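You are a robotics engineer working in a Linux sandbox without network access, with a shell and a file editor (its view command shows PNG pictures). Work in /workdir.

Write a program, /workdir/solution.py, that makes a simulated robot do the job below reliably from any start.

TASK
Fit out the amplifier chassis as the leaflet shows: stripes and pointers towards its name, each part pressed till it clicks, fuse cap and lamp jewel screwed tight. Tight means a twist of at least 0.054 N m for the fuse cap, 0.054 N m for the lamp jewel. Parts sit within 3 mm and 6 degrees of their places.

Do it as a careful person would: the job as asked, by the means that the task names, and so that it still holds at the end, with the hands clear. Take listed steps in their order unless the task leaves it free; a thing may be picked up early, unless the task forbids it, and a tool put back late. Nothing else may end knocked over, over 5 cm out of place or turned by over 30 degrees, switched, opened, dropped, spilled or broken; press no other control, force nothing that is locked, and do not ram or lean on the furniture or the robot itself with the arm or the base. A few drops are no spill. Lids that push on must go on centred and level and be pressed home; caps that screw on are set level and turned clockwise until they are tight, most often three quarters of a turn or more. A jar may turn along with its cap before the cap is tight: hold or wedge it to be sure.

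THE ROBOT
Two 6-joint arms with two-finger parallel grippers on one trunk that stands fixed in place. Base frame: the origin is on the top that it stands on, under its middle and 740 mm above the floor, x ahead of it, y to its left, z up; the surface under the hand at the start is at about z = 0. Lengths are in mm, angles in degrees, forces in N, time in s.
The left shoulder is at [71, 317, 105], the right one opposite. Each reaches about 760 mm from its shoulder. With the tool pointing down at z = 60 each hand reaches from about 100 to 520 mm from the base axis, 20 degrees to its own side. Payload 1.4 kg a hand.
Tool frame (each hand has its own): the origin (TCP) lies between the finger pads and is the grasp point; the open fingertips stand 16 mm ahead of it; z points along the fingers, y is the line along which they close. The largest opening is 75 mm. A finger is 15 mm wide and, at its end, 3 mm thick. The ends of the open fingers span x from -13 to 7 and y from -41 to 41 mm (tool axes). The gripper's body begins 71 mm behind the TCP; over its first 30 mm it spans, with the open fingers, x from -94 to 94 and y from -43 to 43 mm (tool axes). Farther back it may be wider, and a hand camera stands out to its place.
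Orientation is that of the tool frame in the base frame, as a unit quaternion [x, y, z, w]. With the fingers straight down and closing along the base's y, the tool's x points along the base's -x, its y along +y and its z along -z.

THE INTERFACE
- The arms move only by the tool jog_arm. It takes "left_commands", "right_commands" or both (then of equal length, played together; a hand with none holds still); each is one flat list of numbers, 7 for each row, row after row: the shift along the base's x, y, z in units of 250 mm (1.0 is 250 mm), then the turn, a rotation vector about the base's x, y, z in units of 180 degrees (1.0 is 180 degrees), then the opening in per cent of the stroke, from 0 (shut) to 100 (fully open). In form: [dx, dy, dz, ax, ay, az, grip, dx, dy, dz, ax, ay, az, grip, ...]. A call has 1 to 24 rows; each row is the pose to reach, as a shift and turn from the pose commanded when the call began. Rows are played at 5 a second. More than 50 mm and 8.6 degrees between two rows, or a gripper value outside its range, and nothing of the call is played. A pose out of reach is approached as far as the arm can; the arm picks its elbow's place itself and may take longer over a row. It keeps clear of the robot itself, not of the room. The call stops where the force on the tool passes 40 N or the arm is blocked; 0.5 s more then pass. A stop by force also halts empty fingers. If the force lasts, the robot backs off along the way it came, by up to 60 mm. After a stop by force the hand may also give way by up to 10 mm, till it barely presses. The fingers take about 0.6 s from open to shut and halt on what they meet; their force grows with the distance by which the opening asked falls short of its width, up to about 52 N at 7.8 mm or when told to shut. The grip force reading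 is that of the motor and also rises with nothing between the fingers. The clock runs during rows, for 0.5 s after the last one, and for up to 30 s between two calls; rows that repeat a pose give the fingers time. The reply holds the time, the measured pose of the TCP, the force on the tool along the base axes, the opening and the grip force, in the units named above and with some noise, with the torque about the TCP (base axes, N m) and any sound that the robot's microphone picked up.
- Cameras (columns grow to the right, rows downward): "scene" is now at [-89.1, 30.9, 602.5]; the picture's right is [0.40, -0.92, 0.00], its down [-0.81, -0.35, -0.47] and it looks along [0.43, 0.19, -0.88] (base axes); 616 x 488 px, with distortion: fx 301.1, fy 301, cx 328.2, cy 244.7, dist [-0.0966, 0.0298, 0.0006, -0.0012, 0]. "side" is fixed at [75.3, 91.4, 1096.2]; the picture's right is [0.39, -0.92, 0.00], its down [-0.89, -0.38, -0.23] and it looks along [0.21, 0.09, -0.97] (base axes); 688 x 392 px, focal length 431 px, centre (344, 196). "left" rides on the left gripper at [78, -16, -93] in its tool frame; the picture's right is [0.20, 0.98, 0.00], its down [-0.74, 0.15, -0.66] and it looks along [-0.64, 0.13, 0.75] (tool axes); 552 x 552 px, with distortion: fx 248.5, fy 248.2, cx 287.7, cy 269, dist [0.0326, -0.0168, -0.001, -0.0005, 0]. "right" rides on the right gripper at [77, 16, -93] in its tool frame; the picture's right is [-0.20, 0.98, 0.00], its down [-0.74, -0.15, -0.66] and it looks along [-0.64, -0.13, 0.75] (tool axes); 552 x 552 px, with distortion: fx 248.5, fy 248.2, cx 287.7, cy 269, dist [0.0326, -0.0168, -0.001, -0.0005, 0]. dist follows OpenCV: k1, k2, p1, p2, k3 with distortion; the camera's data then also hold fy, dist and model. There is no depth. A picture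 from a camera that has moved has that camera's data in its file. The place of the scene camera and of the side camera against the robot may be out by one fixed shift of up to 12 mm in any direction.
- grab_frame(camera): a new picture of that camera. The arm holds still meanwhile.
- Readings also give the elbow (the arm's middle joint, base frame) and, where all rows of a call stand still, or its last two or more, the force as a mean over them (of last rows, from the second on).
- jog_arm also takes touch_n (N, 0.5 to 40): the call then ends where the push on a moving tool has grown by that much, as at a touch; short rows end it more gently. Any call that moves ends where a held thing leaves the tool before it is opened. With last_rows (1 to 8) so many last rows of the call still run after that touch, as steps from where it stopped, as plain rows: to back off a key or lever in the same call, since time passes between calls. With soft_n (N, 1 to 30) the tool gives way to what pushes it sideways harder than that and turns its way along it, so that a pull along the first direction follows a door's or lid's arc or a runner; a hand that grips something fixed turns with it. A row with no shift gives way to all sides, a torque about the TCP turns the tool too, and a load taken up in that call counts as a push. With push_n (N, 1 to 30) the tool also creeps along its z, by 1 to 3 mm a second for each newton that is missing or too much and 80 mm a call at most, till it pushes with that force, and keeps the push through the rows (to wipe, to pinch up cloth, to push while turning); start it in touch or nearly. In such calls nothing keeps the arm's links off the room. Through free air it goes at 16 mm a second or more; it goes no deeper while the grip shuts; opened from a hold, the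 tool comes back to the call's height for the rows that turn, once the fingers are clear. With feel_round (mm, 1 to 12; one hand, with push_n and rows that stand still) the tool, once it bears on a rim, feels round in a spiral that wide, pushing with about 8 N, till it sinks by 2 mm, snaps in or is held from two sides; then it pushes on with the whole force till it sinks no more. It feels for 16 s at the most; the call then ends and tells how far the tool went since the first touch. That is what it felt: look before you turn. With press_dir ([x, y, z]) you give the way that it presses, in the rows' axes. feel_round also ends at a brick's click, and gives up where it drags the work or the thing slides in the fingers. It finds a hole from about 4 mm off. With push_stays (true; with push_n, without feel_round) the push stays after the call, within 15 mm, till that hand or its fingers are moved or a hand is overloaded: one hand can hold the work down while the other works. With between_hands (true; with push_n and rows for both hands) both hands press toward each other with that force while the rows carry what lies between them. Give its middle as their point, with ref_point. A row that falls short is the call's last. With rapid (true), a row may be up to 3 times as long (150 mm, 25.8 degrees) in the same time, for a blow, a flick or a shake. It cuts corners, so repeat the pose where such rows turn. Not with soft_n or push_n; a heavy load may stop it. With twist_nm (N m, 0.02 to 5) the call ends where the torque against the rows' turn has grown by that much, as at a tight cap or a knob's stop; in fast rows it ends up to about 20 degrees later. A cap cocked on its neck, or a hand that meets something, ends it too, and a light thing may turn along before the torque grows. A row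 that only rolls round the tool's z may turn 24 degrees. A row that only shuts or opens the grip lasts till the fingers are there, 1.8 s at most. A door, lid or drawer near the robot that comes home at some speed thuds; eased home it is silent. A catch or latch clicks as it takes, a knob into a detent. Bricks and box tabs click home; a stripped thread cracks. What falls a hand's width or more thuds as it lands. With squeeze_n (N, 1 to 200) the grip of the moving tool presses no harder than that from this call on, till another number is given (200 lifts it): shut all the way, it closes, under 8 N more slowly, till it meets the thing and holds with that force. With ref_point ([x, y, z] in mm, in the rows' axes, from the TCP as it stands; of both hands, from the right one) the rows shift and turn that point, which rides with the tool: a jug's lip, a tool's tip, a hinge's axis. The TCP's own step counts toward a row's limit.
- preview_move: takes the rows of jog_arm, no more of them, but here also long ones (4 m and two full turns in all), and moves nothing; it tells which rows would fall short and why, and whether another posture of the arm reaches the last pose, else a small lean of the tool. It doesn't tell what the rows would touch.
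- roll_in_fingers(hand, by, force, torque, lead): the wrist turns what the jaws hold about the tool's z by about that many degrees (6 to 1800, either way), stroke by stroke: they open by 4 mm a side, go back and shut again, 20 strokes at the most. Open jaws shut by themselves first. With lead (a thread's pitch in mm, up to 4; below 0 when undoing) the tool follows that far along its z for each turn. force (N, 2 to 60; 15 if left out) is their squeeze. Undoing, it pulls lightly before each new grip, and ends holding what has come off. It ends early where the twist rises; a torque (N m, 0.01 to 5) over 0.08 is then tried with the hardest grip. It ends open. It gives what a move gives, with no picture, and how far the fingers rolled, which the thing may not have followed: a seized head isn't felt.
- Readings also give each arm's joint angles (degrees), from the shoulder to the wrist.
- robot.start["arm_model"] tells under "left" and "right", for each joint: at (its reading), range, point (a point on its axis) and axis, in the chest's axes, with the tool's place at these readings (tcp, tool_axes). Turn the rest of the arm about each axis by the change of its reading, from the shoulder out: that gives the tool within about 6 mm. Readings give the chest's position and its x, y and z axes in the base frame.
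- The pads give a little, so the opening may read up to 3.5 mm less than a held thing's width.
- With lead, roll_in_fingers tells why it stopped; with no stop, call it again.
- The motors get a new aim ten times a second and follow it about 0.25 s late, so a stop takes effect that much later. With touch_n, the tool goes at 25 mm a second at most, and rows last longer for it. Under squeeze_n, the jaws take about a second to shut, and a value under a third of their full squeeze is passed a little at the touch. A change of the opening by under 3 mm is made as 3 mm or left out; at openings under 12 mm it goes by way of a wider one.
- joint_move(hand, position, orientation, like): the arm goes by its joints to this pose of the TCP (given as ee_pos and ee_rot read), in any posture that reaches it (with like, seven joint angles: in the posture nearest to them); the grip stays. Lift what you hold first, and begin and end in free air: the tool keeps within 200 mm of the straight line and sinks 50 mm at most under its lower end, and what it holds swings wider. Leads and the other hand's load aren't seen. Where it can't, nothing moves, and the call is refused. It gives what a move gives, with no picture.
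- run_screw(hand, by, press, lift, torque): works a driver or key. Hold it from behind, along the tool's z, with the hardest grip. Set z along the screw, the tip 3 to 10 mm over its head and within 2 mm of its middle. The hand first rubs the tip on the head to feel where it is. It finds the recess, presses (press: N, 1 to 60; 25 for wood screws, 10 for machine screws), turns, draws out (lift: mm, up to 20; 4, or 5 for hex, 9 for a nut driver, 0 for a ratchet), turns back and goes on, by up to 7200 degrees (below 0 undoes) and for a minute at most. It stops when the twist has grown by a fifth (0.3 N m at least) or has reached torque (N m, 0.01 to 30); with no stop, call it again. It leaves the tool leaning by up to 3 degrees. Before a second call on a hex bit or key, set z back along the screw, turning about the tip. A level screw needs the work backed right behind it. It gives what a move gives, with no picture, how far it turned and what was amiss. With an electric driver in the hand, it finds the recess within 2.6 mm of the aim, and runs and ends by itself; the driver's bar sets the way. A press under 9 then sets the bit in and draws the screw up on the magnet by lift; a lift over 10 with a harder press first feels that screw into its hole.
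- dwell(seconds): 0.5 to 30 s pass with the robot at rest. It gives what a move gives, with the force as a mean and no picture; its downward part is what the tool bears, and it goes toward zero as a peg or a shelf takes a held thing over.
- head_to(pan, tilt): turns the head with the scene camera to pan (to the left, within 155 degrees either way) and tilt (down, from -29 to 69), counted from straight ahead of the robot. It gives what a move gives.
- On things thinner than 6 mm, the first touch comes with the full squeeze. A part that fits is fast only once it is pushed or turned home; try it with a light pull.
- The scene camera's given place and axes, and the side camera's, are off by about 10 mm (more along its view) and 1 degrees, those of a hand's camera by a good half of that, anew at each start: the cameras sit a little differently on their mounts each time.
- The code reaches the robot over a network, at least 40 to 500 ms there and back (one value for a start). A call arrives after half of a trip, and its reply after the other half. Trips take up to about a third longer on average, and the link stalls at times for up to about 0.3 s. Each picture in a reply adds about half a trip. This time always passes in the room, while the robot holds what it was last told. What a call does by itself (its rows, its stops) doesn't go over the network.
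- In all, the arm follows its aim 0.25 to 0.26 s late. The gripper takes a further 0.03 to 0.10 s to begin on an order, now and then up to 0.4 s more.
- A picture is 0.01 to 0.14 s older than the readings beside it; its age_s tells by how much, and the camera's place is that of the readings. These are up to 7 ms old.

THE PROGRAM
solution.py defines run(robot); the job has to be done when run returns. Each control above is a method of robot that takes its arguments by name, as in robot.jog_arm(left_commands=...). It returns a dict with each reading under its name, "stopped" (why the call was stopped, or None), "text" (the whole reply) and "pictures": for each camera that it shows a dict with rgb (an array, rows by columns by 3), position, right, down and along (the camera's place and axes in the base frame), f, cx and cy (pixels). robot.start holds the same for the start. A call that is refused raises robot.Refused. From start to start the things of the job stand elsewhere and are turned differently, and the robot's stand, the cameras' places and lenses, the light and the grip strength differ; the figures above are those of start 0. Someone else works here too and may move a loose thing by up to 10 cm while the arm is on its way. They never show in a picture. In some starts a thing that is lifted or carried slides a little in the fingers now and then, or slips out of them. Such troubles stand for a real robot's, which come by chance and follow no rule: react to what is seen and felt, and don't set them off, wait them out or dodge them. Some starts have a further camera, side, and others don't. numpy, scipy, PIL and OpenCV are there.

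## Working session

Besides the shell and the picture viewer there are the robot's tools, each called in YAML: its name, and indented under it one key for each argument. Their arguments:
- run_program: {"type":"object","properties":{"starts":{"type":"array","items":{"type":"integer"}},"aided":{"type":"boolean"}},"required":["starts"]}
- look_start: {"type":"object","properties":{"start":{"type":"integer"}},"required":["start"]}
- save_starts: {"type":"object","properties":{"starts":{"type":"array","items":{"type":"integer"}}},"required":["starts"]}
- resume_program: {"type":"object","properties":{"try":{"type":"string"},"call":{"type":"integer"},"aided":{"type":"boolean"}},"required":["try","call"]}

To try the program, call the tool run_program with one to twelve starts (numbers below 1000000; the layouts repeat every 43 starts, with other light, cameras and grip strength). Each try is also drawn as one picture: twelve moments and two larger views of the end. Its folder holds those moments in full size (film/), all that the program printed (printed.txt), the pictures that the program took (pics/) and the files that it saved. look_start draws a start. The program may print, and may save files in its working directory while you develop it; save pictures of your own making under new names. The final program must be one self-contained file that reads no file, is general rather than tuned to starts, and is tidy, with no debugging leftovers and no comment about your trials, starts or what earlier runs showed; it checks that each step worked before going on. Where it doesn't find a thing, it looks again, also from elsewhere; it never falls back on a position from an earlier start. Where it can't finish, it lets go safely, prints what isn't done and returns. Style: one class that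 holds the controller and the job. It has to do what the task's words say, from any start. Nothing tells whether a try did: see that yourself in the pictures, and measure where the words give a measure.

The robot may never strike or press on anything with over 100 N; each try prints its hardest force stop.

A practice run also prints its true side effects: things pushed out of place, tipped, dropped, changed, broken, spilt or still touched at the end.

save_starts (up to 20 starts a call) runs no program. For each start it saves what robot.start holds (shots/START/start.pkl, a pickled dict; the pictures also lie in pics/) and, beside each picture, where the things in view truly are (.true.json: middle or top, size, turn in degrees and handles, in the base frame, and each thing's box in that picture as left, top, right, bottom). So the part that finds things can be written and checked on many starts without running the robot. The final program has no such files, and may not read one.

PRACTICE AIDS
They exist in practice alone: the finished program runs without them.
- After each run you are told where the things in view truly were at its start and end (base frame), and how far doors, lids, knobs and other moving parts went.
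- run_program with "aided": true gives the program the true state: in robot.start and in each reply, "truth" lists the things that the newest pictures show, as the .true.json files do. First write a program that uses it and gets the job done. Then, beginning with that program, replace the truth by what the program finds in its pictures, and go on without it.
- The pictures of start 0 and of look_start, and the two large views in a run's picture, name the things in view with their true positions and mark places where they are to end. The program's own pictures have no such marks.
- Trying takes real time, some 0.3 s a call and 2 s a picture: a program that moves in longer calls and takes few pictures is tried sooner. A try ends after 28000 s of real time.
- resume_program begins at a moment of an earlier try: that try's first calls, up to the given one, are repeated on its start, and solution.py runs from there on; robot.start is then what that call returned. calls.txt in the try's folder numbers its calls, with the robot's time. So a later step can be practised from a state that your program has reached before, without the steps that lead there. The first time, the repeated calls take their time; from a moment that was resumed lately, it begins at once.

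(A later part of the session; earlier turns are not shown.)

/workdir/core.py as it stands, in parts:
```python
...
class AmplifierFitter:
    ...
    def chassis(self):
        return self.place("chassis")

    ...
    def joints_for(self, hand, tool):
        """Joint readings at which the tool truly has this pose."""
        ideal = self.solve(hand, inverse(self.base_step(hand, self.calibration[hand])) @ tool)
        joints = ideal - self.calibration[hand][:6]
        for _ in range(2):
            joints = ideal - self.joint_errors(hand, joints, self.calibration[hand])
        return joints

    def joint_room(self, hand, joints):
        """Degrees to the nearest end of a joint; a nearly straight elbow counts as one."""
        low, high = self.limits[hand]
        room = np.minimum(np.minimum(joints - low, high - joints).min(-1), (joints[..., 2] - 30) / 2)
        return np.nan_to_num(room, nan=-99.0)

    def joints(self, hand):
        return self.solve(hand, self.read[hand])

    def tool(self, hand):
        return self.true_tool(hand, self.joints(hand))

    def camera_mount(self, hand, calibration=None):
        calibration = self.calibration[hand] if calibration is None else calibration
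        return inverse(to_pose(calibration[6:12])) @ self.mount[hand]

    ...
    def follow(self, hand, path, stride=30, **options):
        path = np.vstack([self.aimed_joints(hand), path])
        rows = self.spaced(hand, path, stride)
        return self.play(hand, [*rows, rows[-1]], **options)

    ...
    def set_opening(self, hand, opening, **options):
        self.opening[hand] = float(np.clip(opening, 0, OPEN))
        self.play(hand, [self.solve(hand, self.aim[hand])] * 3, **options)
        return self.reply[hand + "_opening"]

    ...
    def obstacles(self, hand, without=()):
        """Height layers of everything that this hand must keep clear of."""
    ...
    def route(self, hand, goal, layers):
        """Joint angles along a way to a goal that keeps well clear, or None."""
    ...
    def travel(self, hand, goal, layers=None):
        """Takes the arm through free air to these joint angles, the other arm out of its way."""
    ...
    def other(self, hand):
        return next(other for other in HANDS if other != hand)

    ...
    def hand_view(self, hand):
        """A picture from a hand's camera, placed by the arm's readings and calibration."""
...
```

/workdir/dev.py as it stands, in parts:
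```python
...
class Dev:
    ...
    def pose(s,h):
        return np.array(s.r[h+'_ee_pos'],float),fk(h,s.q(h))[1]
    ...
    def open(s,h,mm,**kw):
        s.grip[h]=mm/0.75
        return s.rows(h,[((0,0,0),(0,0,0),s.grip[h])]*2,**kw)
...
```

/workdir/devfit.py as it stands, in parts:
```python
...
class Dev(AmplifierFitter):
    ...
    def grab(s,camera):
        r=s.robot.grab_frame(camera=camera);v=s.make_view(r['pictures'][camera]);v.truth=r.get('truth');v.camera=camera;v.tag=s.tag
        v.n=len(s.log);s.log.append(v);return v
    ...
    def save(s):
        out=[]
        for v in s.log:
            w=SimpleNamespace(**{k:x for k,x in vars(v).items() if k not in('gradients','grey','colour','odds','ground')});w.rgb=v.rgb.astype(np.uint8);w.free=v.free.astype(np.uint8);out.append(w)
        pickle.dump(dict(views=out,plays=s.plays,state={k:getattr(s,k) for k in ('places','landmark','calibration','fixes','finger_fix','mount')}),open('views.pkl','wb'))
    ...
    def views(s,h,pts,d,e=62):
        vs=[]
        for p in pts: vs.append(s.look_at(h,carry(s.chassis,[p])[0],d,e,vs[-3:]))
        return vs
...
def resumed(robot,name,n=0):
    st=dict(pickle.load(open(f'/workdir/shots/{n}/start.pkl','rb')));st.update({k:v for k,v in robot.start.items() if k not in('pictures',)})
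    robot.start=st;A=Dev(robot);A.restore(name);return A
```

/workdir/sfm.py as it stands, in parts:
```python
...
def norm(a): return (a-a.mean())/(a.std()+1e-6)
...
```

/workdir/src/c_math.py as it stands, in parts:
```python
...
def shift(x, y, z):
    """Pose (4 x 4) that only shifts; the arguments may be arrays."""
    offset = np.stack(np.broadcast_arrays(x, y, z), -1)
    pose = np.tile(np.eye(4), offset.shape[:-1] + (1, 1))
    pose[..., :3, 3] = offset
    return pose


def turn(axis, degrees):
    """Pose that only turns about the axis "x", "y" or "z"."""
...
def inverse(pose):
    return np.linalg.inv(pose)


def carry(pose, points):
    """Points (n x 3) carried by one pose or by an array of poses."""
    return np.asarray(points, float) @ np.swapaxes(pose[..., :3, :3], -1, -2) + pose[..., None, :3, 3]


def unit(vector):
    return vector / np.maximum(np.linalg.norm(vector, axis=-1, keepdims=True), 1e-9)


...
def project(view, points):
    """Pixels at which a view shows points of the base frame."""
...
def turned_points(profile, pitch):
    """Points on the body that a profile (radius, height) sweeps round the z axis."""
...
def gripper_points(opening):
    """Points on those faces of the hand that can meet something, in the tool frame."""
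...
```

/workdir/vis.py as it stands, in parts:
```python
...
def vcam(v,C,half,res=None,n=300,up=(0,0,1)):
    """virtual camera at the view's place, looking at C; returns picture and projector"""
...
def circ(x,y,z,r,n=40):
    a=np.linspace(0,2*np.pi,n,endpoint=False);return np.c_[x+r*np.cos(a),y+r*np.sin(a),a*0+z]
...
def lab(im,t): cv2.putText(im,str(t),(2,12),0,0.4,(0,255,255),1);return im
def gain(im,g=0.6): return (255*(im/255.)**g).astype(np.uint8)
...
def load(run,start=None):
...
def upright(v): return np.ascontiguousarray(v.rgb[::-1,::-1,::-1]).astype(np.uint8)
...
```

```bash
cd /workdir && cat devfit.py vis.py solution.py show.sh build.py; ls runs; ls st
```

```text
"""development subclass: logs views and replies"""
import sys; sys.path.insert(0,'/workdir')
from core import *
import core,pickle,time,traceback
np.set_printoptions(precision=2,suppress=True,linewidth=170)
class Dev(AmplifierFitter):
    def __init__(s,robot):
        s.log=[];s.plays=[];s.tag='';s.t0=time.process_time();super().__init__(robot)
    def grab(s,camera):
        r=s.robot.grab_frame(camera=camera);v=s.make_view(r['pictures'][camera]);v.truth=r.get('truth');v.camera=camera;v.tag=s.tag
        v.n=len(s.log);s.log.append(v);return v
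    def play(s,h,joints,**o):
        st=super().play(h,joints,**o);r=s.reply
        s.plays.append(dict(hand=h,aim=np.array(joints[-1]),q=s.joints(h),F=r[h+'_contact_force'],M=r[h+'_moment'],o=o,st=st,t=r['time_s'],n=len(joints),text=r['text']));return st
    def save(s):
        out=[]
        for v in s.log:
            w=SimpleNamespace(**{k:x for k,x in vars(v).items() if k not in('gradients','grey','colour','odds','ground')});w.rgb=v.rgb.astype(np.uint8);w.free=v.free.astype(np.uint8);out.append(w)
        pickle.dump(dict(views=out,plays=s.plays,state={k:getattr(s,k) for k in ('places','landmark','calibration','fixes','finger_fix','mount')}),open('views.pkl','wb'))
    def begin(s):
        c=s.find_chassis(s.make_view(s.robot.start['pictures']['scene']))[1];s.set_landmark('chassis',c)
        for h,k in HANDS.items(): s.set_landmark(h,c@shift(0,-k*TRAY_OFFSET,-CHASSIS_TOP))
        s.unseen=[(-160,170,150,560,62),(-130,130,-445,-175,25)]
        for h in HANDS: s.hand_view(h);s.rise(h,45)
    def views(s,h,pts,d,e=62):
        vs=[]
        for p in pts: vs.append(s.look_at(h,carry(s.chassis,[p])[0],d,e,vs[-3:]))
        return vs
    def survey(s):
        s.begin()
        vs=s.views('right',[(-30,-70,0),(-30,-70,0)],190)
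        vs+=s.views('right',[(0,-290,-30),(30,-310,-30),(-20,-330,-30)],210)
        vs+=s.views('left',[(-30,50,0),(-30,50,0)],190)
        vs+=s.views('left',[(0,290,-20),(30,330,-20),(40,430,-30),(0,440,-30)],220)
        s.anchor_again(vs)
        th=list({(t['name'],tuple(t['centre'])):t for v in s.log for t in v.truth}.values())
        k=[t for t in th if t['name']=='control knob'];s.x0=k[0]['centre'][0];s.yc=max(t['centre'][1] for t in k)+230
        s.unseen=[]
        for k in s.kinds.values():
            for (tr,x,y,z),seat in zip(k.slots,k.seats):
                P=s.place(tr)@shift(x,y,z)
                t=min((t for t in th if t['name']==k.name),key=lambda t:np.linalg.norm(carry(s.W(),[t['centre']])[0]-P[:3,3]))
                s.parts.append(SimpleNamespace(kind=k,pose=P@turn('z',t['yaw']+90),seat=shift(*seat)))
                if tr=='left' or k.name=='glass fuse': s.holders.append(SimpleNamespace(pose=s.place(tr)@shift(x,y,z+k.stem-2*(k.name=='glass fuse')),radius={'preamp valve':12,'glass fuse':9}.get(k.name,17)))
    def W(s): return s.chassis@shift(-s.x0,-s.yc,-50)
    KEEP=('places','landmark','calibration','fixes','finger_fix','mount','parts','holders','held','aim','opening','x0','yc')
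    def dump(s,name): pickle.dump({k:getattr(s,k) for k in s.KEEP},open('/workdir/st/'+name+'.pkl','wb'))
    def restore(s,name):
        vars(s).update(pickle.load(open('/workdir/st/'+name+'.pkl','rb')))
        for p in s.parts: p.kind=s.kinds[p.kind.name]
    def tell(s,h,what,ref=None):
        r=s.reply;T=s.tool(h)
        import re
        txt=[l for l in r['text'].split('\n') if not re.match(r'(left|right)_|chest|head|time_s|truth|\w+ joints allow',l)]
        print(f"{what}: t={r['time_s']:.1f} F={np.array(r[h+'_contact_force'])} M={np.array(r[h+'_moment'])} open={r[h+'_opening']} gf={r[h+'_gripper_force']}",
              '' if ref is None else f"off={np.r_[(T-ref)[:3,3],to_step(T@inverse(ref))[3:]]}",r['stopped'],' | '.join(txt)[:400])
    def true_of(s,p,cam):
        v=s.grab(cam) if cam in('scene','side') else s.hand_view(cam)
        ts=[t for t in v.truth if t['name']==p.kind.name]
        if not ts: return print('   not in view')
        c=carry(p.pose,[(0,0,p.kind.height/2)])[0]
        t=min(ts,key=lambda t:np.linalg.norm(carry(s.W(),[t['centre']])[0]-c))
        print('   truth',np.array(t['centre'])-[s.x0,s.yc,50],t['yaw'],t['tilt'],np.array(t['foot_top_z'])-50,{k:x for k,x in t.items() if k not in('name','centre','yaw','tilt','foot_top_z','size')})
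    def xpick(s,p,h,g):
        k=p.kind;G=k.grasps.tool[g];T=p.pose@G
        s.travel(h,s.joints_for(h,T@shift(0,0,-k.grasps.retreat[g])))
        s.set_opening(h,2*k.radius+FINGER_GAP);s.tag='pre';s.steady_view(h)
        s.glide(h,T);s.play(h,s.joints_for(h,T)+SHAKE);s.tag='at';s.hand_view(h)
        s.set_opening(h,0,squeeze_n=k.squeeze);s.tell(h,'shut',T)
        p.in_hand=inverse(s.tool(h))@p.pose;s.held[h]=p
        s.glide(h,shift(0,0,k.stem+10)@T,6);s.tag='lift';s.true_of(p,h)
    def xplace(s,p,h,g,goal,push,release=True):
        k=p.kind;T=goal@inverse(p.in_hand);p.pose=goal
        s.travel(h,s.joints_for(h,shift(0,0,k.stem+10)@T));s.tag='over';s.steady_view(h)
        J=lambda z:s.joints_for(h,shift(0,0,z)@T)
        s.follow(h,[J(k.stem+4)],6);s.play(h,J(k.stem+4)+SHAKE);s.tell(h,'hover',T);s.tag='hover';s.true_of(p,h)
        n=16 if k.stem<30 else 40
        s.play(h,[J(z)+np.array([.3,.3,-.4,.7,.6,.4])*w for z,w in zip([*np.linspace(k.stem+3,0,n+2),0,0],[1,1,-1,-1]*(n//4)+[.5,-.5,0,0])]);s.tell(h,'touch',T);s.tag='touch';s.true_of(p,h)
        q=J(0);l=s.lead(h,q,p.in_hand[:3,3],[0,0,-1.]);f0=0
        for f in push:
            s.play(h,[q+l*x for x in [*np.linspace(f0,f,7)[1:],f]]);f0=f;s.tell(h,f'push{f}',T)
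            if 'heard' in s.reply['text']: break
        if not release: return
        s.play(h,[q+l*x for x in [*np.linspace(f0,0,7)[1:],0]]);s.tell(h,'relax',T)
        s.set_opening(h,2*k.radius+FINGER_GAP);s.held[h]=None
        s.glide(h,T@shift(0,0,-k.grasps.retreat[g]));s.tag='after';s.true_of(p,h)
def resumed(robot,name,n=0):
    st=dict(pickle.load(open(f'/workdir/shots/{n}/start.pkl','rb')));st.update({k:v for k,v in robot.start.items() if k not in('pictures',)})
    robot.start=st;A=Dev(robot);A.restore(name);return A
from core import *
import pickle,mont
np.set_printoptions(precision=2,suppress=True,linewidth=170)
def vcam(v,C,half,res=None,n=300,up=(0,0,1)):
    """virtual camera at the view's place, looking at C; returns picture and projector"""
    C=np.array(C,float);o=v.pose[:3,3];z=unit(C-o);x=unit(np.cross(z,up));y=np.cross(z,x)
    g=(np.arange(n)-(n-1)/2)*2*half/n
    P=C+g[None,:,None]*x+g[:,None,None]*y
    uv=project(v,P).astype(np.float32);im=cv2.remap(np.ascontiguousarray(v.rgb).astype(np.uint8),uv[...,0],uv[...,1],cv2.INTER_CUBIC)
    D=np.linalg.norm(C-o)
    def pr(X):
        d=np.asarray(X,float)-o;return np.stack([d@x,d@y],-1)/(d@z)[...,None]*D*n/(2*half)+(n-1)/2
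    pr.ray=lambda u:(o,unit(C+(u[0]-(n-1)/2)*2*half/n*x+(u[1]-(n-1)/2)*2*half/n*y-o))
    return np.ascontiguousarray(im[...,::-1]),pr
def dots(im,p,c=(0,255,0)):
    for u in np.reshape(p,(-1,2)):
        if 0<=u[0]<im.shape[1]-1 and 0<=u[1]<im.shape[0]-1: im[int(round(u[1])),int(round(u[0]))]=c
def circ(x,y,z,r,n=40):
    a=np.linspace(0,2*np.pi,n,endpoint=False);return np.c_[x+r*np.cos(a),y+r*np.sin(a),a*0+z]
def box(x0,x1,y0,y1,z0,z1,n=30):
    c=np.array([(x,y,z) for x in(x0,x1) for y in (y0,y1) for z in (z0,z1)],float)
    return np.concatenate([np.linspace(c[i],c[i^b],n) for i in range(8) for b in(1,2,4) if i<i^b])
def lab(im,t): cv2.putText(im,str(t),(2,12),0,0.4,(0,255,255),1);return im
def gain(im,g=0.6): return (255*(im/255.)**g).astype(np.uint8)
def ray(v,u):
    K=np.array([[v.focal[0],0,v.centre[0]],[0,v.focal[1],v.centre[1]],[0,0,1]])
    n=cv2.undistortPointsIter(np.array(u,float).reshape(-1,1,2),K,np.array(v.dist,float),None,None,(3,20,1e-9)).reshape(2)
    return v.pose[:3,3],unit(v.pose[:3,:3]@[*n,1])
def onz(v,u,z):
    o,d=ray(v,u);return o+d*(z-o[2])/d[2]
def load(run,start=None):
    import glob
    d=sorted(glob.glob(f'/workdir/runs/{run:03d}_start{"*" if start is None else start}'))[0]
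    D=pickle.load(open(d+'/views.pkl','rb'))
    A=AmplifierFitter(SimpleNamespace(start=pickle.load(open('/workdir/shots/0/start.pkl','rb'))))
    vars(A).update(D['state'])
    for v in D['views']:
        v.rgb=v.rgb.astype(np.float32);v.grey=v.rgb.mean(2);v.free=v.free.astype(np.float32);v.gradients=gradients(v.rgb)
        if hasattr(v,'hand'): A.place_view(v)
    return A,D['views']
def upright(v): return np.ascontiguousarray(v.rgb[::-1,::-1,::-1]).astype(np.uint8)
def axis_frame(foot,top):
    z=unit(np.array(top,float)-foot);x=unit(np.cross([0.01,1,0.02],z));T=shift(*foot);T[:3,:3]=np.c_[x,np.cross(z,x),z];return T
def side(v,T,H,R=24,res=0.2,lo=-8):
    e=carry(inverse(T),[v.pose[:3,3]])[0];s=unit(np.array([-e[1],e[0],0]))
    z=np.arange(H+12,lo,-res);r=np.arange(-R,R,res)
    P=z[:,None,None]*[0,0,1]+r[None,:,None]*s
    uv=project(v,carry(T,P)).astype(np.float32);im=gain(cv2.remap(v.rgb.astype(np.uint8),uv[...,0],uv[...,1],cv2.INTER_CUBIC))[...,::-1].copy()
    for zz in range(0,int(H)+1,5):
        y=int(round((H+12-zz)/res));cv2.line(im,(0,y),(12 if zz%10 else 6,y),(0,255,0),1)
        if zz%10==0: cv2.putText(im,str(zz),(7,y+4),0,0.35,(0,255,255),1)
    def pr(X):
        d=X-e;n=np.cross(s,[0,0,1]);Y=e+d*((-e@n)/(d@n))[:,None];return np.c_[(Y@s+R)/res,(H+12-Y[:,2])/res]
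    return im,pr,e
_D={}
def data(st):
    if not _D: _D.update(pickle.load(open('/workdir/data.pkl','rb')))
    D=_D[st];A=AmplifierFitter(SimpleNamespace(start=pickle.load(open('/workdir/shots/0/start.pkl','rb'))));vars(A).update(D['state']);V=[]
    for w in D['views']:
        v=SimpleNamespace(**vars(w));v.rgb=v.rgb.astype(np.float32);v.grey=v.rgb.mean(2);v.free=v.free.astype(np.float32);v.gradients=gradients(v.rgb);V.append(v)
    return A,V,D['truth'],D['W']
STARTS=(10,11,16,20,28,32,34,42,15)
import sys; sys.path.insert(0,'/workdir')
from devfit import *
def run(robot):
    A=resumed(robot,'s0');j=0
    for k in A.kinds.values():
        for seat in k.seats: A.parts[j].seat=shift(*seat);j+=1
    try:
        A.kinds['glass fuse'].squeeze=35
        for i in (15,11,13):
            p=A.parts[i];k=p.kind
            c,h,g=A.best_grasp(p,A.chassis@p.seat);print('==',k.name,h,k.grasps.tilt[g],k.grasps.grip[g],p.seat[:3,3])
            A.xpick(p,h,g);A.xplace(p,h,g,A.chassis@p.seat,{15:(8,14,20,26,32),11:(8,16,24,30),13:(3,)}[i])
        A.dump('s0_cap')
        h='left';P=p.pose@shift(0,0,0)
        tool=lambda a,z:P@shift(0,0,z+17)@turn('z',a)@turn('y',180)@shift(1.5,0,0)
        J=lambda a,z:A.joints_for(h,tool(a,z))
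        a1,a0=10,-80
        A.travel(h,J(a1,35));A.set_opening(h,32);A.steady_view(h);A.glide(h,tool(a1,0))
        for i,sq in enumerate([25]*13):
            A.follow(h,[J(a,0) for a in np.linspace(a0,a1,7)[1:]] if i else [J(a1,0)])
            A.play(h,J(a1,0)+SHAKE)
            A.set_opening(h,0,squeeze_n=sq);out=[]
            for b in (a1,a1-25,a1-50,a1-70):
                e=max(b-25,a0);A.follow(h,[J(a,-6) for a in np.linspace(b,e,3)[1:]]);r=A.reply
                out.append(f"{(A.joints(h)-A.aimed_joints(h))[5]:.2f}/{r[h+'_moment'][2]}"+(' HEARD '+r['text'].split('heard')[1][:12] if 'heard' in r['text'] else '')+(' REACH' if 'reach' in r['text'] else ''))
            A.play(h,[J(a0,0)]*2);A.set_opening(h,32);print(r[h+'_gripper_force'],r[h+'_opening'],*out)
        A.glide(h,tool(a0,40));A.true_of(p,h)
    except Exception: traceback.print_exc(file=sys.stdout)
    A.save()
#!/bin/bash
d=$(ls -d /workdir/runs/* | tail -1); cut -c1-260 $d/printed.txt | sed 's/ None / /; s/ gf=[0-9.]*//; s/ {}//; s/  */ /g'
import glob,sys
src=''.join(open(f).read() for f in sorted(glob.glob('/workdir/src/[a-y]_*.py')))
open('/workdir/core.py','w').write(src)
if len(sys.argv)>1 and sys.argv[1]=='final': open('/workdir/solution.py','w').write(src+open('/workdir/src/z_run.py').read())
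002_start1
005_start0
006_start0
007_start0
008_start15
008_start42
009_start10
009_start11
009_start16
009_start20
009_start28
009_start32
009_start34
010_start0
011_start0
012_start0
013_start0
014_start0
015_start0
016_start0
017_start0
018_start0
019_start0
020_start0
021_start0
s0.pkl
s0_cap.pkl
s0_fused.pkl
s0_jewel.pkl
s0_over.pkl
```

```bash
cd /workdir && sed -n 1,40p runs/021_start0/printed.txt | cut -c1-220; cat > t20.py <<'E'
from vis import *
A,V=load(21)
for v in V: print(v.n,v.tag,getattr(v,'hand',None))
ims=[lab(upright(v),f'{v.n} {v.tag}') for v in V[:6]]
im=np.vstack([np.hstack(ims[:3]),np.hstack(ims[3:6])])
cv2.imwrite('v/a.png',gain(im,0.7))
E
python3 t20.py
```

```text
== control knob left -10 13 [-70. -78.   2.]
shut: t=111.8 F=[ 0.5 -1.8  1.7] M=[ 0.14 -0.13 -0.08] open=19.8 gf=35.9 off=[ 2.18 -3.65  6.6  -1.26 -1.18 -0.35] None 
   truth [  -2. -308.  -20.] -94.0 2 [-31. -10.] {}
hover: t=124.0 F=[-0.2 -0.1 -0.3] M=[0.01 0.01 0.02] open=19.8 gf=36.3 off=[-1.2  -0.15 16.94  0.09  0.19 -0.23] None 
   truth [-68. -80.  29.] -88.0 1 [19. 39.] {}
touch: t=128.8 F=[0.4 2.4 8. ] M=[ 0.14  0.09 -0.02] open=19.8 gf=35.6 off=[ 0.07 -1.21 10.65 -0.97 -0.61  0.05] None 
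   truth [-66. -80.  23.] -88.0 1 [13. 34.] {}
push8: t=131.0 F=[ 0.2  0.2 14.5] M=[ 0.22  0.09 -0.03] open=19.8 gf=35.3 off=[-0.03 -0.2   9.42 -0.61 -0.56  0.06] None 
push14: t=133.0 F=[ 0.6  1.  21.7] M=[ 0.26  0.11 -0.02] open=19.8 gf=35.5 off=[-0.04  0.19  8.83 -0.62 -0.57 -0.04] None 
push20: t=135.0 F=[-0.6 -0.6 23.2] M=[ 0.2   0.15 -0.03] open=19.8 gf=35.8 off=[-1.89  1.02  5.17 -0.1   0.26 -0.14] None 
push26: t=137.0 F=[-0.1 -0.2 26.2] M=[ 0.14  0.09 -0.03] open=19.8 gf=35.4 off=[-2.45  1.47  1.59  0.34  0.46 -0.33] None 
push32: t=139.0 F=[ 0.  -0.1 28.7] M=[ 0.19  0.05 -0.01] open=19.8 gf=35.7 off=[-2.62  3.41 -3.79  1.27  0.77 -0.32] None 
relax: t=141.0 F=[0.2 1.2 2.3] M=[ 0.03 -0.01 -0.02] open=19.8 gf=35.9 off=[ 0.91 -0.64  3.64 -0.13 -0.49 -0.23] None 
   truth [-48. -67.  10.] -60.0 97 [-9. 28.] {}
== glass fuse left 0 28 [ -4. -83.   0.]
shut: t=163.4 F=[ 0.  -0.1  0.1] M=[ 0.   -0.02 -0.01] open=5.0 gf=31.5 off=[-0.32 -0.71 -0.2   0.01 -0.05 -0.27] None 
   truth [ -78. -228.   -1.] -90.0 1 [-17.  15.] {}
hover: t=175.4 F=[ 0.2 -1.   0.3] M=[ 0.01  0.02 -0.01] open=5.0 gf=31.8 off=[-0.93 -0.09 24.28 -0.05  0.08 -0.05] None 
   truth [ -5. -83.  41.] -90.0 0 [25. 57.] {}
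touch: t=180.2 F=[0.1 0.6 0.5] M=[-0.01  0.    0.  ] open=5.0 gf=31.7 off=[ 0.27 -0.15  2.24 -0.25 -0.14 -0.25] None 
   truth [ -4. -83.  19.] -91.0 0 [ 3. 35.] {}
push8: t=182.4 F=[-0.3 -1.6  8.4] M=[ 0.03 -0.01  0.01] open=5.0 gf=31.9 off=[-2.06 -0.29 -1.59 -0.2   0.35 -0.15] None 
push16: t=184.4 F=[ 0.5  0.  14.8] M=[-0.03  0.02  0.  ] open=5.0 gf=31.8 off=[-2.83 -0.09 -2.83 -0.08  0.64 -0.14] None 
push24: t=186.4 F=[-1.1  0.3 21.1] M=[-0.09 -0.05  0.  ] open=5.0 gf=31.6 off=[-3.69  0.21 -4.15  0.11  1.   -0.14] None 
push30: t=188.4 F=[ 0.4 -1.1 26.1] M=[-0.05 -0.03 -0.01] open=5.0 gf=32.0 off=[-5.51  0.82 -8.98  0.49  1.71 -0.13] None 
relax: t=190.4 F=[-1.5  0.4 -1.2] M=[ 0.03 -0.02  0.02] open=5.0 gf=32.2 off=[-0.28  0.94 -0.34  0.16  0.02 -0.05] None 
   truth [ -4. -82.  16.] -91.0 0 [ 0. 32.] {}
== fuse cap left 0 14 [ -4. -83.  12.]
shut: t=208.0 F=[ 0.7 -0.3  0.8] M=[-0.01 -0.03  0.04] open=21.1 gf=10.1 off=[-0.3  -0.5   0.19 -0.32  0.03 -0.16] None 
   truth [ -78. -309.   -7.] -88.0 0 [-19.   6.] {}
hover: t=220.9 F=[-0.1 -0.7  0.3] M=[0.01 0.   0.02] open=21.1 gf=10.4 off=[-0.49  0.03 23.2   0.2   0.12  0.04] None 
   truth [ -4. -82.  48.] -88.0 0 [35. 60.] {}
touch: t=225.8 F=[0.8 0.  5.1] M=[0.02 0.03 0.02] open=21.1 gf=9.7 off=[ 0.28  0.89  7.27 -0.1  -0.8   0.14] None 
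   truth [ -3. -81.  32.] -88.0 1 [20. 45.] {}
push3: t=228.0 F=[-1.4  0.   6.4] M=[0.03 0.02 0.01] open=21.1 gf=10.4 off=[ 0.27  0.99  6.76 -0.17 -0.74  0.04] None 
relax: t=230.0 F=[-0.6  0.9  3.1] M=[-0.01  0.07  0.03] open=21.1 gf=10.4 off=[ 0.66  1.08  7.15 -0.17 -0.88  0.14] None 
   truth [ -1. -80.  27.] -85.0 25 [ 9. 45.] {}
23.7 21.4 0.74/0.06 0.32/0.05 0.42/0.04 0.23/0.02
23.0 20.8 0.37/-0.02 0.24/0.02 0.44/0.02 0.26/0.05
23.2 21.4 0.47/0.06 0.75/0.06 0.46/0.03 0.37/0.04
0 pre left
1 at left
2 lift left
3 over left
4 hover left
5 touch left
6 after left
7 pre left
8 at left
9 lift left
10 over left
11 hover left
12 touch left
13 after left
14 pre left
15 at left
16 lift left
17 over left
18 hover left
19 touch left
20 after left
21 after left
22 after left
```

View /workdir/v/a.png

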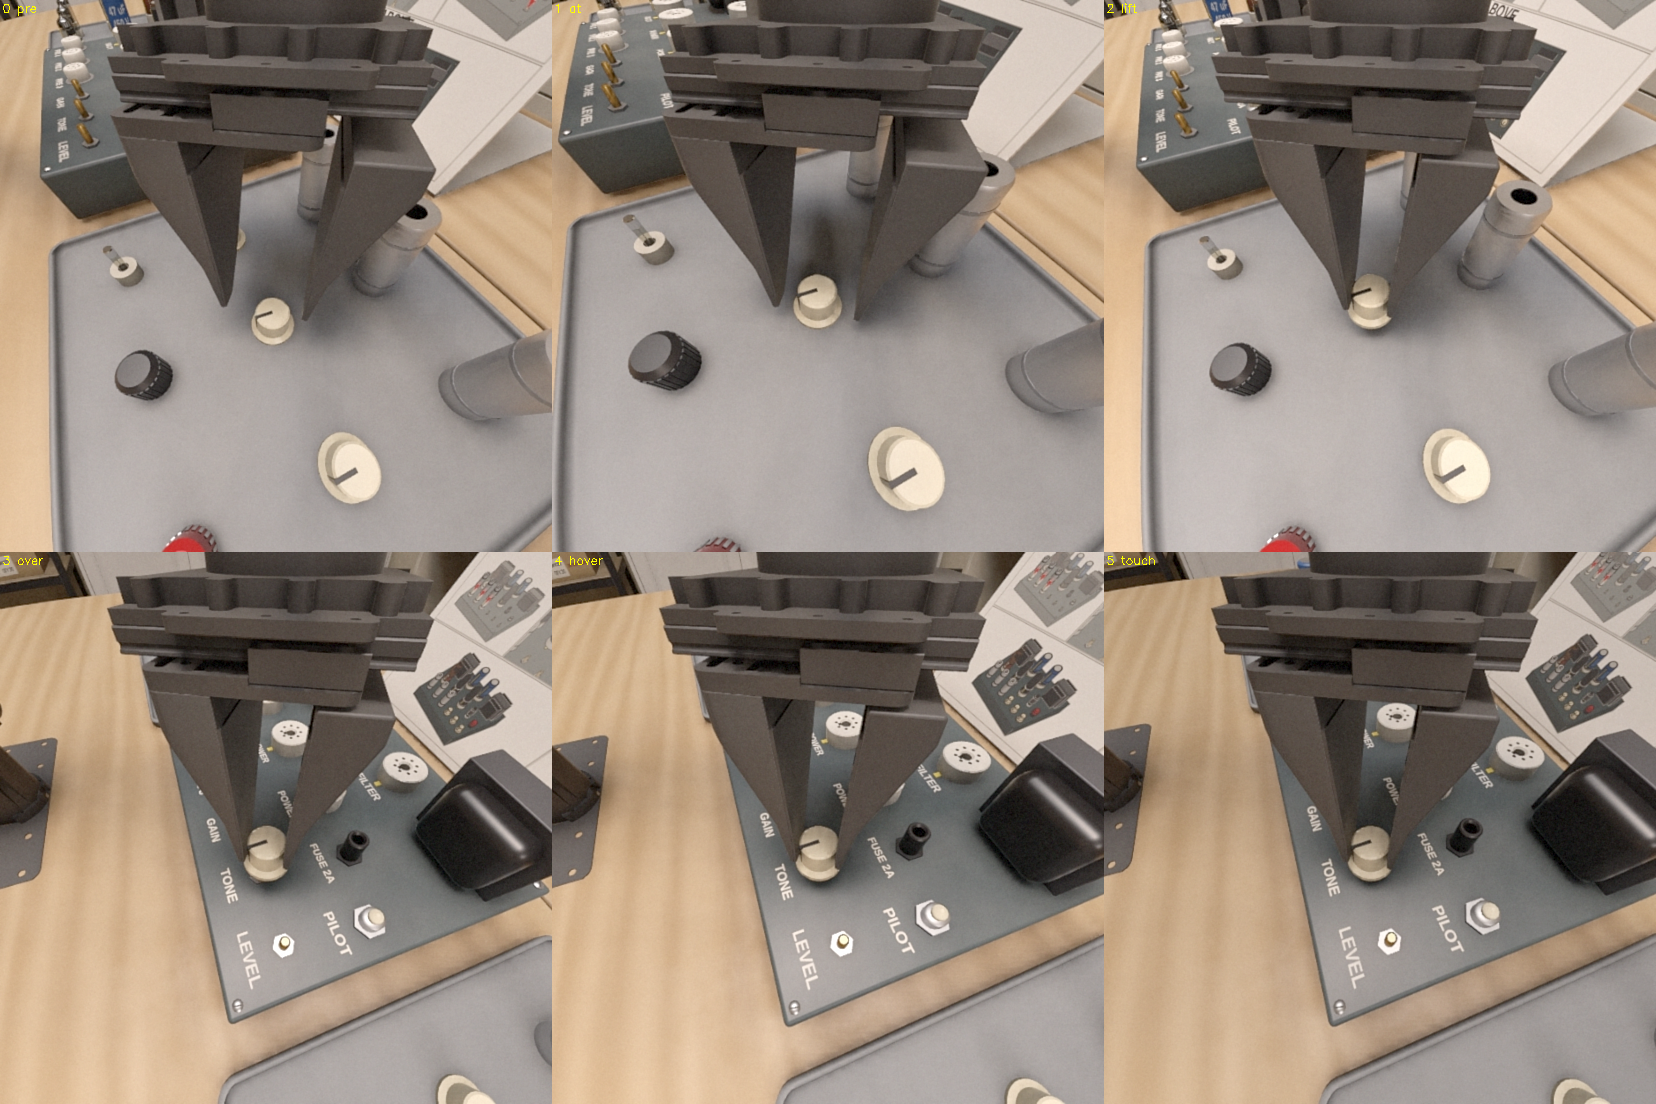

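```bash
cd /workdir && cat > t21.py <<'E'
from vis import *
A,V=load(21)
S=pickle.load(open('st/s0.pkl','rb'))
v=V[1];W=A.chassis@shift(-S['x0'],-S['yc'],-50)
for t in v.truth:
    if t['name'] in('valve shield','control knob'):
        c=carry(W,[t['centre']])[0];top=c+[0,0,32 if 'sh' in t['name'] else 10]
        print(t['name'],t['centre'],t['tilt'],'top in tool',carry(inverse(v.tool),[top])[0])
print(v.opening, v.tool[:3,3])
P=gripper_points(v.opening)
im=cv2.resize(np.ascontiguousarray(gain(v.rgb.astype(np.uint8),0.6)[...,::-1]),None,fx=2.2,fy=2.2,interpolation=cv2.INTER_CUBIC)
for u in project(v,carry(v.tool,P)): cv2.circle(im,tuple(int(x) for x in (u+.5)*2.2-.5),2,(0,255,0),-1)
for t in v.truth:
    if t['name']=='valve shield':
        c=carry(W,[t['centre']])[0]
        for u in project(v,circ(c[0],c[1],c[2]+32,13)): cv2.circle(im,tuple(int(x) for x in (u+.5)*2.2-.5),1,(0,0,255),-1)
        cl=turned_points(A.kinds['valve shield'].profile,1)+c-[0,0,32]
        d=np.linalg.norm(carry(v.tool,P)[:,None]-cl[None],axis=-1);print(d.min(),P[d.min(1).argmin()])
cv2.imwrite('v/a.png',im[::-1,::-1][:800,100:1200])
E
python3 t21.py
```

```text
valve shield [417.0, -31.0, 38.0] 1 top in tool [-101.93  -15.68  -54.23]
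valve shield [417.0, -110.0, 37.0] 0 top in tool [-39.52 -62.4  -41.4 ]
valve shield [417.0, -190.0, 37.0] 0 top in tool [  23.86 -109.72  -29.4 ]
control knob [340.0, -30.0, 15.0] 0 top in tool [-65.35  47.86  -3.43]
control knob [340.0, -110.0, 15.0] 0 top in tool [-1.98  0.53  8.56]
control knob [340.0, -190.0, 15.0] 0 top in tool [ 61.39 -46.8   20.56]
38.9 [ 326.74 -113.16   33.79]
16.869839118744803 [-94.   -14.33 -70.  ]
15.766285874869734 [-40.   -40.45 -54.  ]
53.33607511502572 [ 10. -62. -68.]
```

View /workdir/v/a.png

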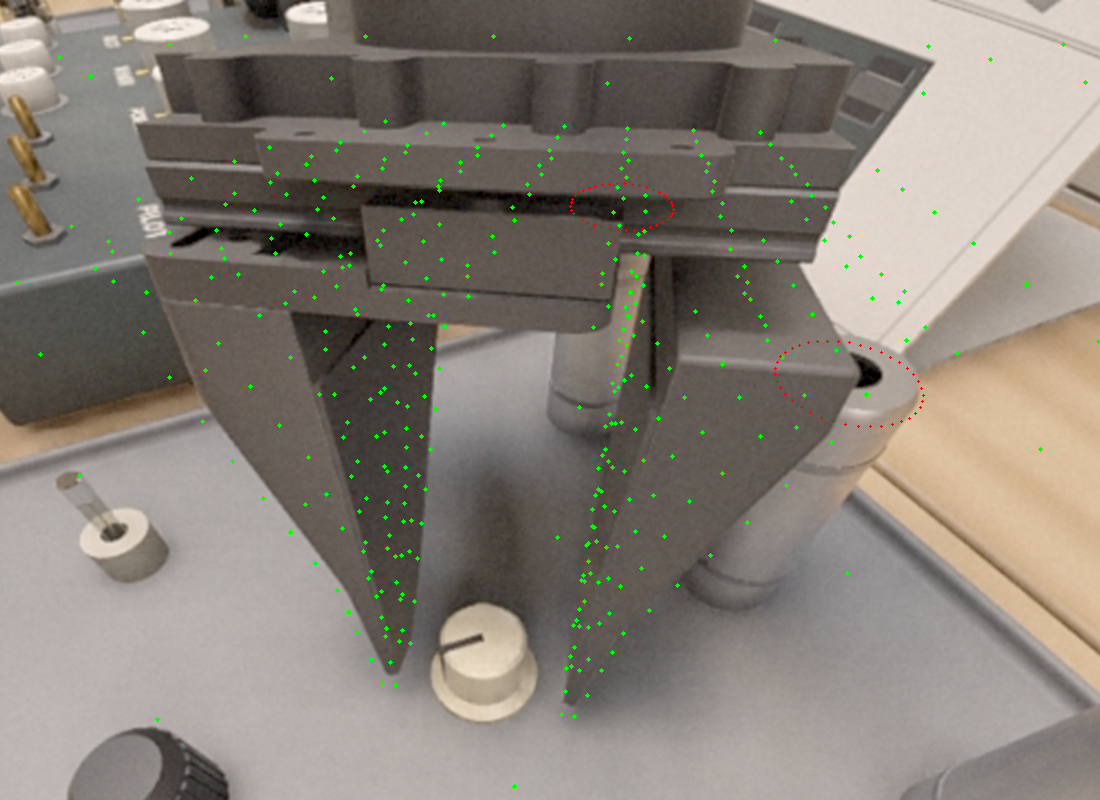

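```bash
cd /workdir && cat > solution.py <<'E'
import sys; sys.path.insert(0,'/workdir')
from devfit import *
def run(robot):
    A=resumed(robot,'s0')
    try:
        C=np.array([330,90,250.])
        def T(a): return shift(*C)@turn('z',a)@turn('y',180)@shift(44,0,0)
        ok=[a for a in range(-180,180,15) if A.joint_room('left',A.joints_for('left',T(a)))>2];print(ok)
        A.travel('left',A.joints_for('left',T(ok[len(ok)//2])))
        rng=np.random.default_rng(0);n=200000
        tools=turn('z',rng.uniform(-180,180,n))@turn('y',rng.uniform(60,180,n))@turn('z',rng.uniform(-180,180,n))
        m=A.camera_mount('right');eye=C+[0,-215,50]
        tools[:,:3,3]=eye-tools[:,:3,:3]@m[:3,3]
        q=A.joints_for('right',tools);cam=tools@m
        d=(cam[:,:3,:3]@turn('x',-18)[:3,2])@unit(C+[0,0,50]-eye)
        d[A.joint_room('right',q)<4]=-1;d[tools[:,1,3]>-50]=-1;k=d.argmax();print(d[k],q[k],tools[k,:3,3])
        A.follow('right',A.route('right',q[k],A.obstacles('right')))
        for a in ok[::3]:
            A.follow('left',[A.joints_for('left',T(a))])
            for o in (39,):
                A.set_opening('left',o);v=A.hand_view('right');v.other=A.tool('left');v.o=o
    except Exception: traceback.print_exc(file=sys.stdout)
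    A.save()
E
```

```text
(no output)
```

resume_program:
  try: "010_start0"
  call: 44
  aided: true

```text
start 0: the program ran to its end; ended at 92 s after 0 calls; force stops 0; side effects: none; picture: runs/022_start0/film.png
truly, at the start (base frame, mm): filter capacitor middle [340.0, 590.0, 44.0], turned -87.0 degrees; filter capacitor middle [340.0, 430.0, 44.0], turned -80.0 degrees; rectifier valve middle [417.0, 590.0, 56.0], turned -83.0 degrees; power valve middle [417.0, 510.0, 51.0], turned -97.0 degrees; power valve middle [417.0, 430.0, 51.0], turned -95.0 degrees; preamp valve middle [263.0, 590.0, 38.0], turned -81.0 degrees; preamp valve middle [263.0, 510.0, 38.0], turned -102.0 degrees; preamp valve middle [263.0, 430.0, 38.0], turned -82.0 degrees; valve shield middle [417.0, -30.0, 37.0], turned -83.0 degrees; valve shield middle [417.0, -110.0, 37.0], turned -91.0 degrees; valve shield middle [417.0, -190.0, 37.0], turned -95.0 degrees; control knob middle [340.0, -30.0, 15.0], turned -95.0 degrees; control knob middle [340.0, -110.0, 15.0], turned -96.0 degrees; control knob middle [340.0, -190.0, 15.0], turned -91.0 degrees; fuse cap middle [263.0, -110.0, 18.0], turned -90.0 degrees; lamp jewel middle [263.0, -190.0, 15.0], turned -90.0 degrees
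truly, at the end (base frame, mm): filter capacitor middle [340.0, 590.0, 44.0], turned -87.0 degrees; filter capacitor middle [340.0, 430.0, 44.0], turned -80.0 degrees; rectifier valve middle [417.0, 590.0, 56.0], turned -83.0 degrees; power valve middle [417.0, 510.0, 51.0], turned -97.0 degrees; power valve middle [417.0, 430.0, 51.0], turned -95.0 degrees; preamp valve middle [263.0, 510.0, 38.0], turned -102.0 degrees; preamp valve middle [263.0, 430.0, 38.0], turned -82.0 degrees; valve shield middle [417.0, -30.0, 37.0], turned -83.0 degrees; valve shield middle [417.0, -110.0, 37.0], turned -91.0 degrees; valve shield middle [417.0, -190.0, 37.0], turned -95.0 degrees; control knob middle [340.0, -30.0, 15.0], turned -95.0 degrees; control knob middle [340.0, -110.0, 15.0], turned -96.0 degrees; control knob middle [340.0, -190.0, 15.0], turned -91.0 degrees; fuse cap middle [263.0, -110.0, 18.0], turned -90.0 degrees; lamp jewel middle [263.0, -190.0, 15.0], turned -90.0 degrees; valve tray middle [340.0, 510.0, 10.0], turned -90.0 degrees
[]
Traceback (most recent call last):
  File "solution.py", line 9, in run
    A.travel('left',A.joints_for('left',T(ok[len(ok)//2])))
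                                          ~~^^^^^^^^^^^^
IndexError: list index out of range
```

```bash
cd /workdir && sed -i "s/C=np.array(\[330,90,250.\])/C=np.array([400,110,270.])/; s/def T(a): return .*/def T(a): return shift(*C)@turn('z',-30)@turn('y',120)@turn('z',a)@shift(44,0,0)/; s/eye=C+\[0,-215,50\]/C2=C-unit(np.array([.75,-.43,-.5]))*50;eye=C2+[-100,-190,0]/; s/unit(C+\[0,0,50\]-eye)/unit(C2-eye)/" solution.py && cat solution.py | sed -n 5,14p
```

```text
    try:
        C=np.array([400,110,270.])
        def T(a): return shift(*C)@turn('z',-30)@turn('y',120)@turn('z',a)@shift(44,0,0)
        ok=[a for a in range(-180,180,15) if A.joint_room('left',A.joints_for('left',T(a)))>2];print(ok)
        A.travel('left',A.joints_for('left',T(ok[len(ok)//2])))
        rng=np.random.default_rng(0);n=200000
        tools=turn('z',rng.uniform(-180,180,n))@turn('y',rng.uniform(60,180,n))@turn('z',rng.uniform(-180,180,n))
        m=A.camera_mount('right');C2=C-unit(np.array([.75,-.43,-.5]))*50;eye=C2+[-100,-190,0]
        tools[:,:3,3]=eye-tools[:,:3,:3]@m[:3,3]
        q=A.joints_for('right',tools);cam=tools@m
```

resume_program:
  try: "010_start0"
  call: 44
  aided: true

```text
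start 0: the program ran to its end; ended at 122 s after 19 calls; force stops 0; side effects: none; picture: runs/023_start0/film.png
truly, at the start (base frame, mm): filter capacitor middle [340.0, 590.0, 44.0], turned -87.0 degrees; filter capacitor middle [340.0, 430.0, 44.0], turned -80.0 degrees; rectifier valve middle [417.0, 590.0, 56.0], turned -83.0 degrees; power valve middle [417.0, 510.0, 51.0], turned -97.0 degrees; power valve middle [417.0, 430.0, 51.0], turned -95.0 degrees; preamp valve middle [263.0, 590.0, 38.0], turned -81.0 degrees; preamp valve middle [263.0, 510.0, 38.0], turned -102.0 degrees; preamp valve middle [263.0, 430.0, 38.0], turned -82.0 degrees; valve shield middle [417.0, -30.0, 37.0], turned -83.0 degrees; valve shield middle [417.0, -110.0, 37.0], turned -91.0 degrees; valve shield middle [417.0, -190.0, 37.0], turned -95.0 degrees; control knob middle [340.0, -30.0, 15.0], turned -95.0 degrees; control knob middle [340.0, -110.0, 15.0], turned -96.0 degrees; control knob middle [340.0, -190.0, 15.0], turned -91.0 degrees; fuse cap middle [263.0, -110.0, 18.0], turned -90.0 degrees; lamp jewel middle [263.0, -190.0, 15.0], turned -90.0 degrees
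truly, at the end (base frame, mm): filter capacitor middle [340.0, 590.0, 44.0], turned -87.0 degrees; filter capacitor middle [340.0, 430.0, 44.0], turned -80.0 degrees; rectifier valve middle [417.0, 590.0, 56.0], turned -83.0 degrees; power valve middle [417.0, 510.0, 51.0], turned -97.0 degrees; power valve middle [417.0, 430.0, 51.0], turned -95.0 degrees; preamp valve middle [263.0, 510.0, 38.0], turned -102.0 degrees; preamp valve middle [263.0, 430.0, 38.0], turned -82.0 degrees; valve shield middle [417.0, -30.0, 37.0], turned -83.0 degrees; valve shield middle [417.0, -110.0, 37.0], turned -91.0 degrees; valve shield middle [417.0, -190.0, 37.0], turned -95.0 degrees; control knob middle [340.0, -30.0, 15.0], turned -95.0 degrees; control knob middle [340.0, -110.0, 15.0], turned -96.0 degrees; control knob middle [340.0, -190.0, 15.0], turned -91.0 degrees; fuse cap middle [263.0, -110.0, 18.0], turned -90.0 degrees; lamp jewel middle [263.0, -190.0, 15.0], turned -90.0 degrees; amplifier chassis middle [340.0, 200.0, 54.0], turned -90.0 degrees
[-105, -90, -75, -60, -45, -30, -15, 0, 15, 30, 45, 60, 75, 90, 105]
0.6635855982118558 [ 63.94  29.61  83.09  74.59 169.91 -37.77] [365.21 -50.33 230.8 ]
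```

```bash
cd /workdir && cat > t22.py <<'E'
from vis import *
A,V=load(23)
ims=[]
for v in V:
    C=carry(v.other,[(-35,0,-50)])[0]
    im,pr=vcam(v,C,120,n=520,up=-v.other[:3,2])
    im=gain(im,0.5)
    for u in pr(carry(v.other,gripper_points(v.o))): cv2.circle(im,tuple(int(round(x)) for x in u),1,(0,255,0),-1)
    ims.append(lab(im,carry(inverse(v.other),[v.pose[:3,3]])[0].round()))
ims+= [ims[0]*0]*(6-len(ims))
cv2.imwrite('v/a.png',np.vstack([np.hstack(ims[:3]),np.hstack(ims[3:6])]))
E
python3 t22.py
```

```text
(no output)
```

View /workdir/v/a.png

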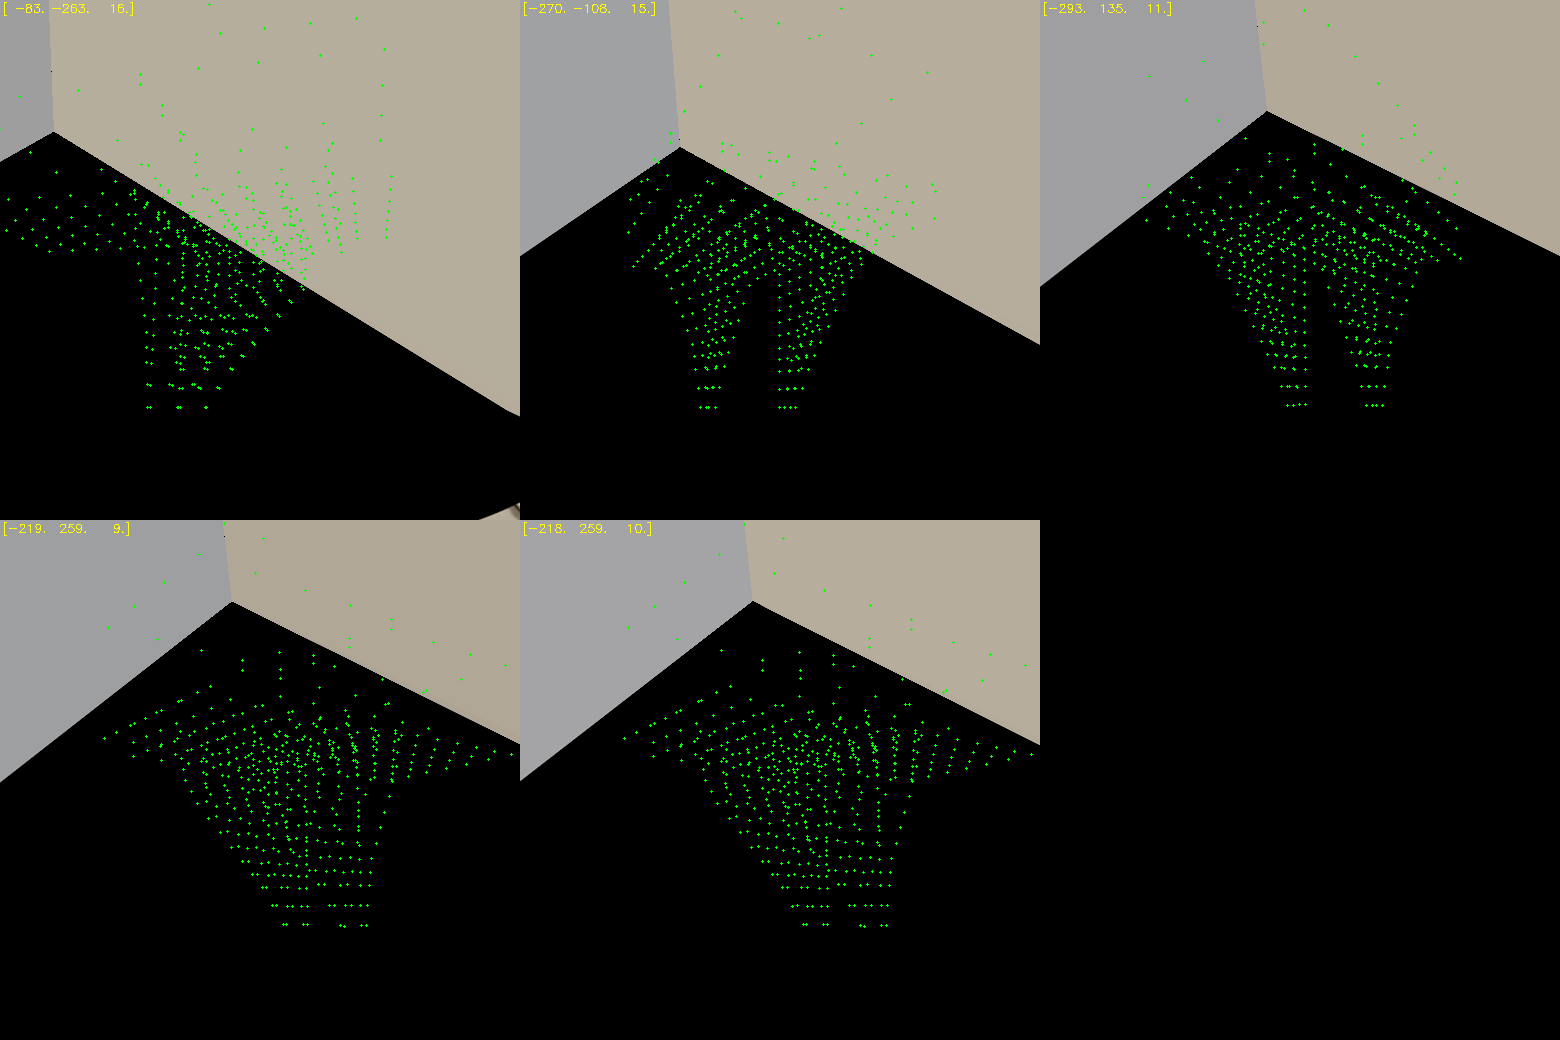

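```bash
cd /workdir && python3 - <<'E'
import pickle
D=pickle.load(open('runs/023_start0/views.pkl','rb'))
for p in D['plays'][-6:]: print(p['hand'],p['aim'].round(),p['q'].round(),p['st'],[l for l in p['text'].split('\n') if 'reach' in l or 'clear' in l])
E
cat > solution.py <<'E'
import sys; sys.path.insert(0,'/workdir')
from devfit import *
def run(robot):
    A=resumed(robot,'s0')
    try:
        robot.head_to(pan=20,tilt=25)
        v=A.grab('scene');eye=v.pose[:3,3];C=eye+v.pose[:3,2]*230;print(eye,C)
        rng=np.random.default_rng(0);n=200000
        tools=np.tile(np.eye(4),(n,1,1));tools[:,:3,:3]=Rotation.random(n,random_state=0).as_matrix()
        tools[:,:3,3]=C-tools[:,:3,:3]@[-40,0,-55]
        q=A.joints_for('left',tools);ok=A.joint_room('left',q)>8;tools,q=tools[ok],q[ok]
        look=unit(eye-C)@tools[:,:3,:3]
        for want in ((0,1,0),(-1,0,0),(0,-1,0),(-1,0.5,0.6),(0,0,1),(-1,-.7,.3)):
            d=look@unit(np.array(want,float))-1e-4*np.abs(q[:,5]);k=d.argmax();print(d[k],q[k])
            A.follow('left',[q[k]]);A.set_opening('left',39);v=A.grab('scene');v.other=A.tool('left');v.o=39;print(A.joints('left'))
    except Exception: traceback.print_exc(file=sys.stdout)
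    A.save()
E
```

```text
left [ 28. -19. 114.  21.  86.  15.] [ 31. -30. 140.   6.  90. -88.] None []
left [ 28. -19. 114.  21.  86.  15.] [ 31. -30. 140.   6.  90. -88.] None []
left [ 28. -19. 114.  21.  86. -30.] [  25.  -31.  145.    3.   84. -117.] None ['left hand out of reach, approached as far as the arm can: row 6 (row 6: joint 6 at its end (1 is at the shoulder); short by 5.0 mm and 6.0 degrees)']
left [ 28. -19. 114.  21.  86. -30.] [  25.  -31.  145.    3.   84. -117.] None []
left [ 28. -19. 114.  21.  86. -75.] [  25.  -31.  145.    2.   84. -118.] None ['left hand out of reach, approached as far as the arm can: row 2 (row 2: joint 6 at its end (1 is at the shoulder); short by 6.0 mm and 6.0 degrees)']
left [ 28. -19. 114.  21.  86. -75.] [  25.  -31.  145.    2.   84. -117.] None []
```

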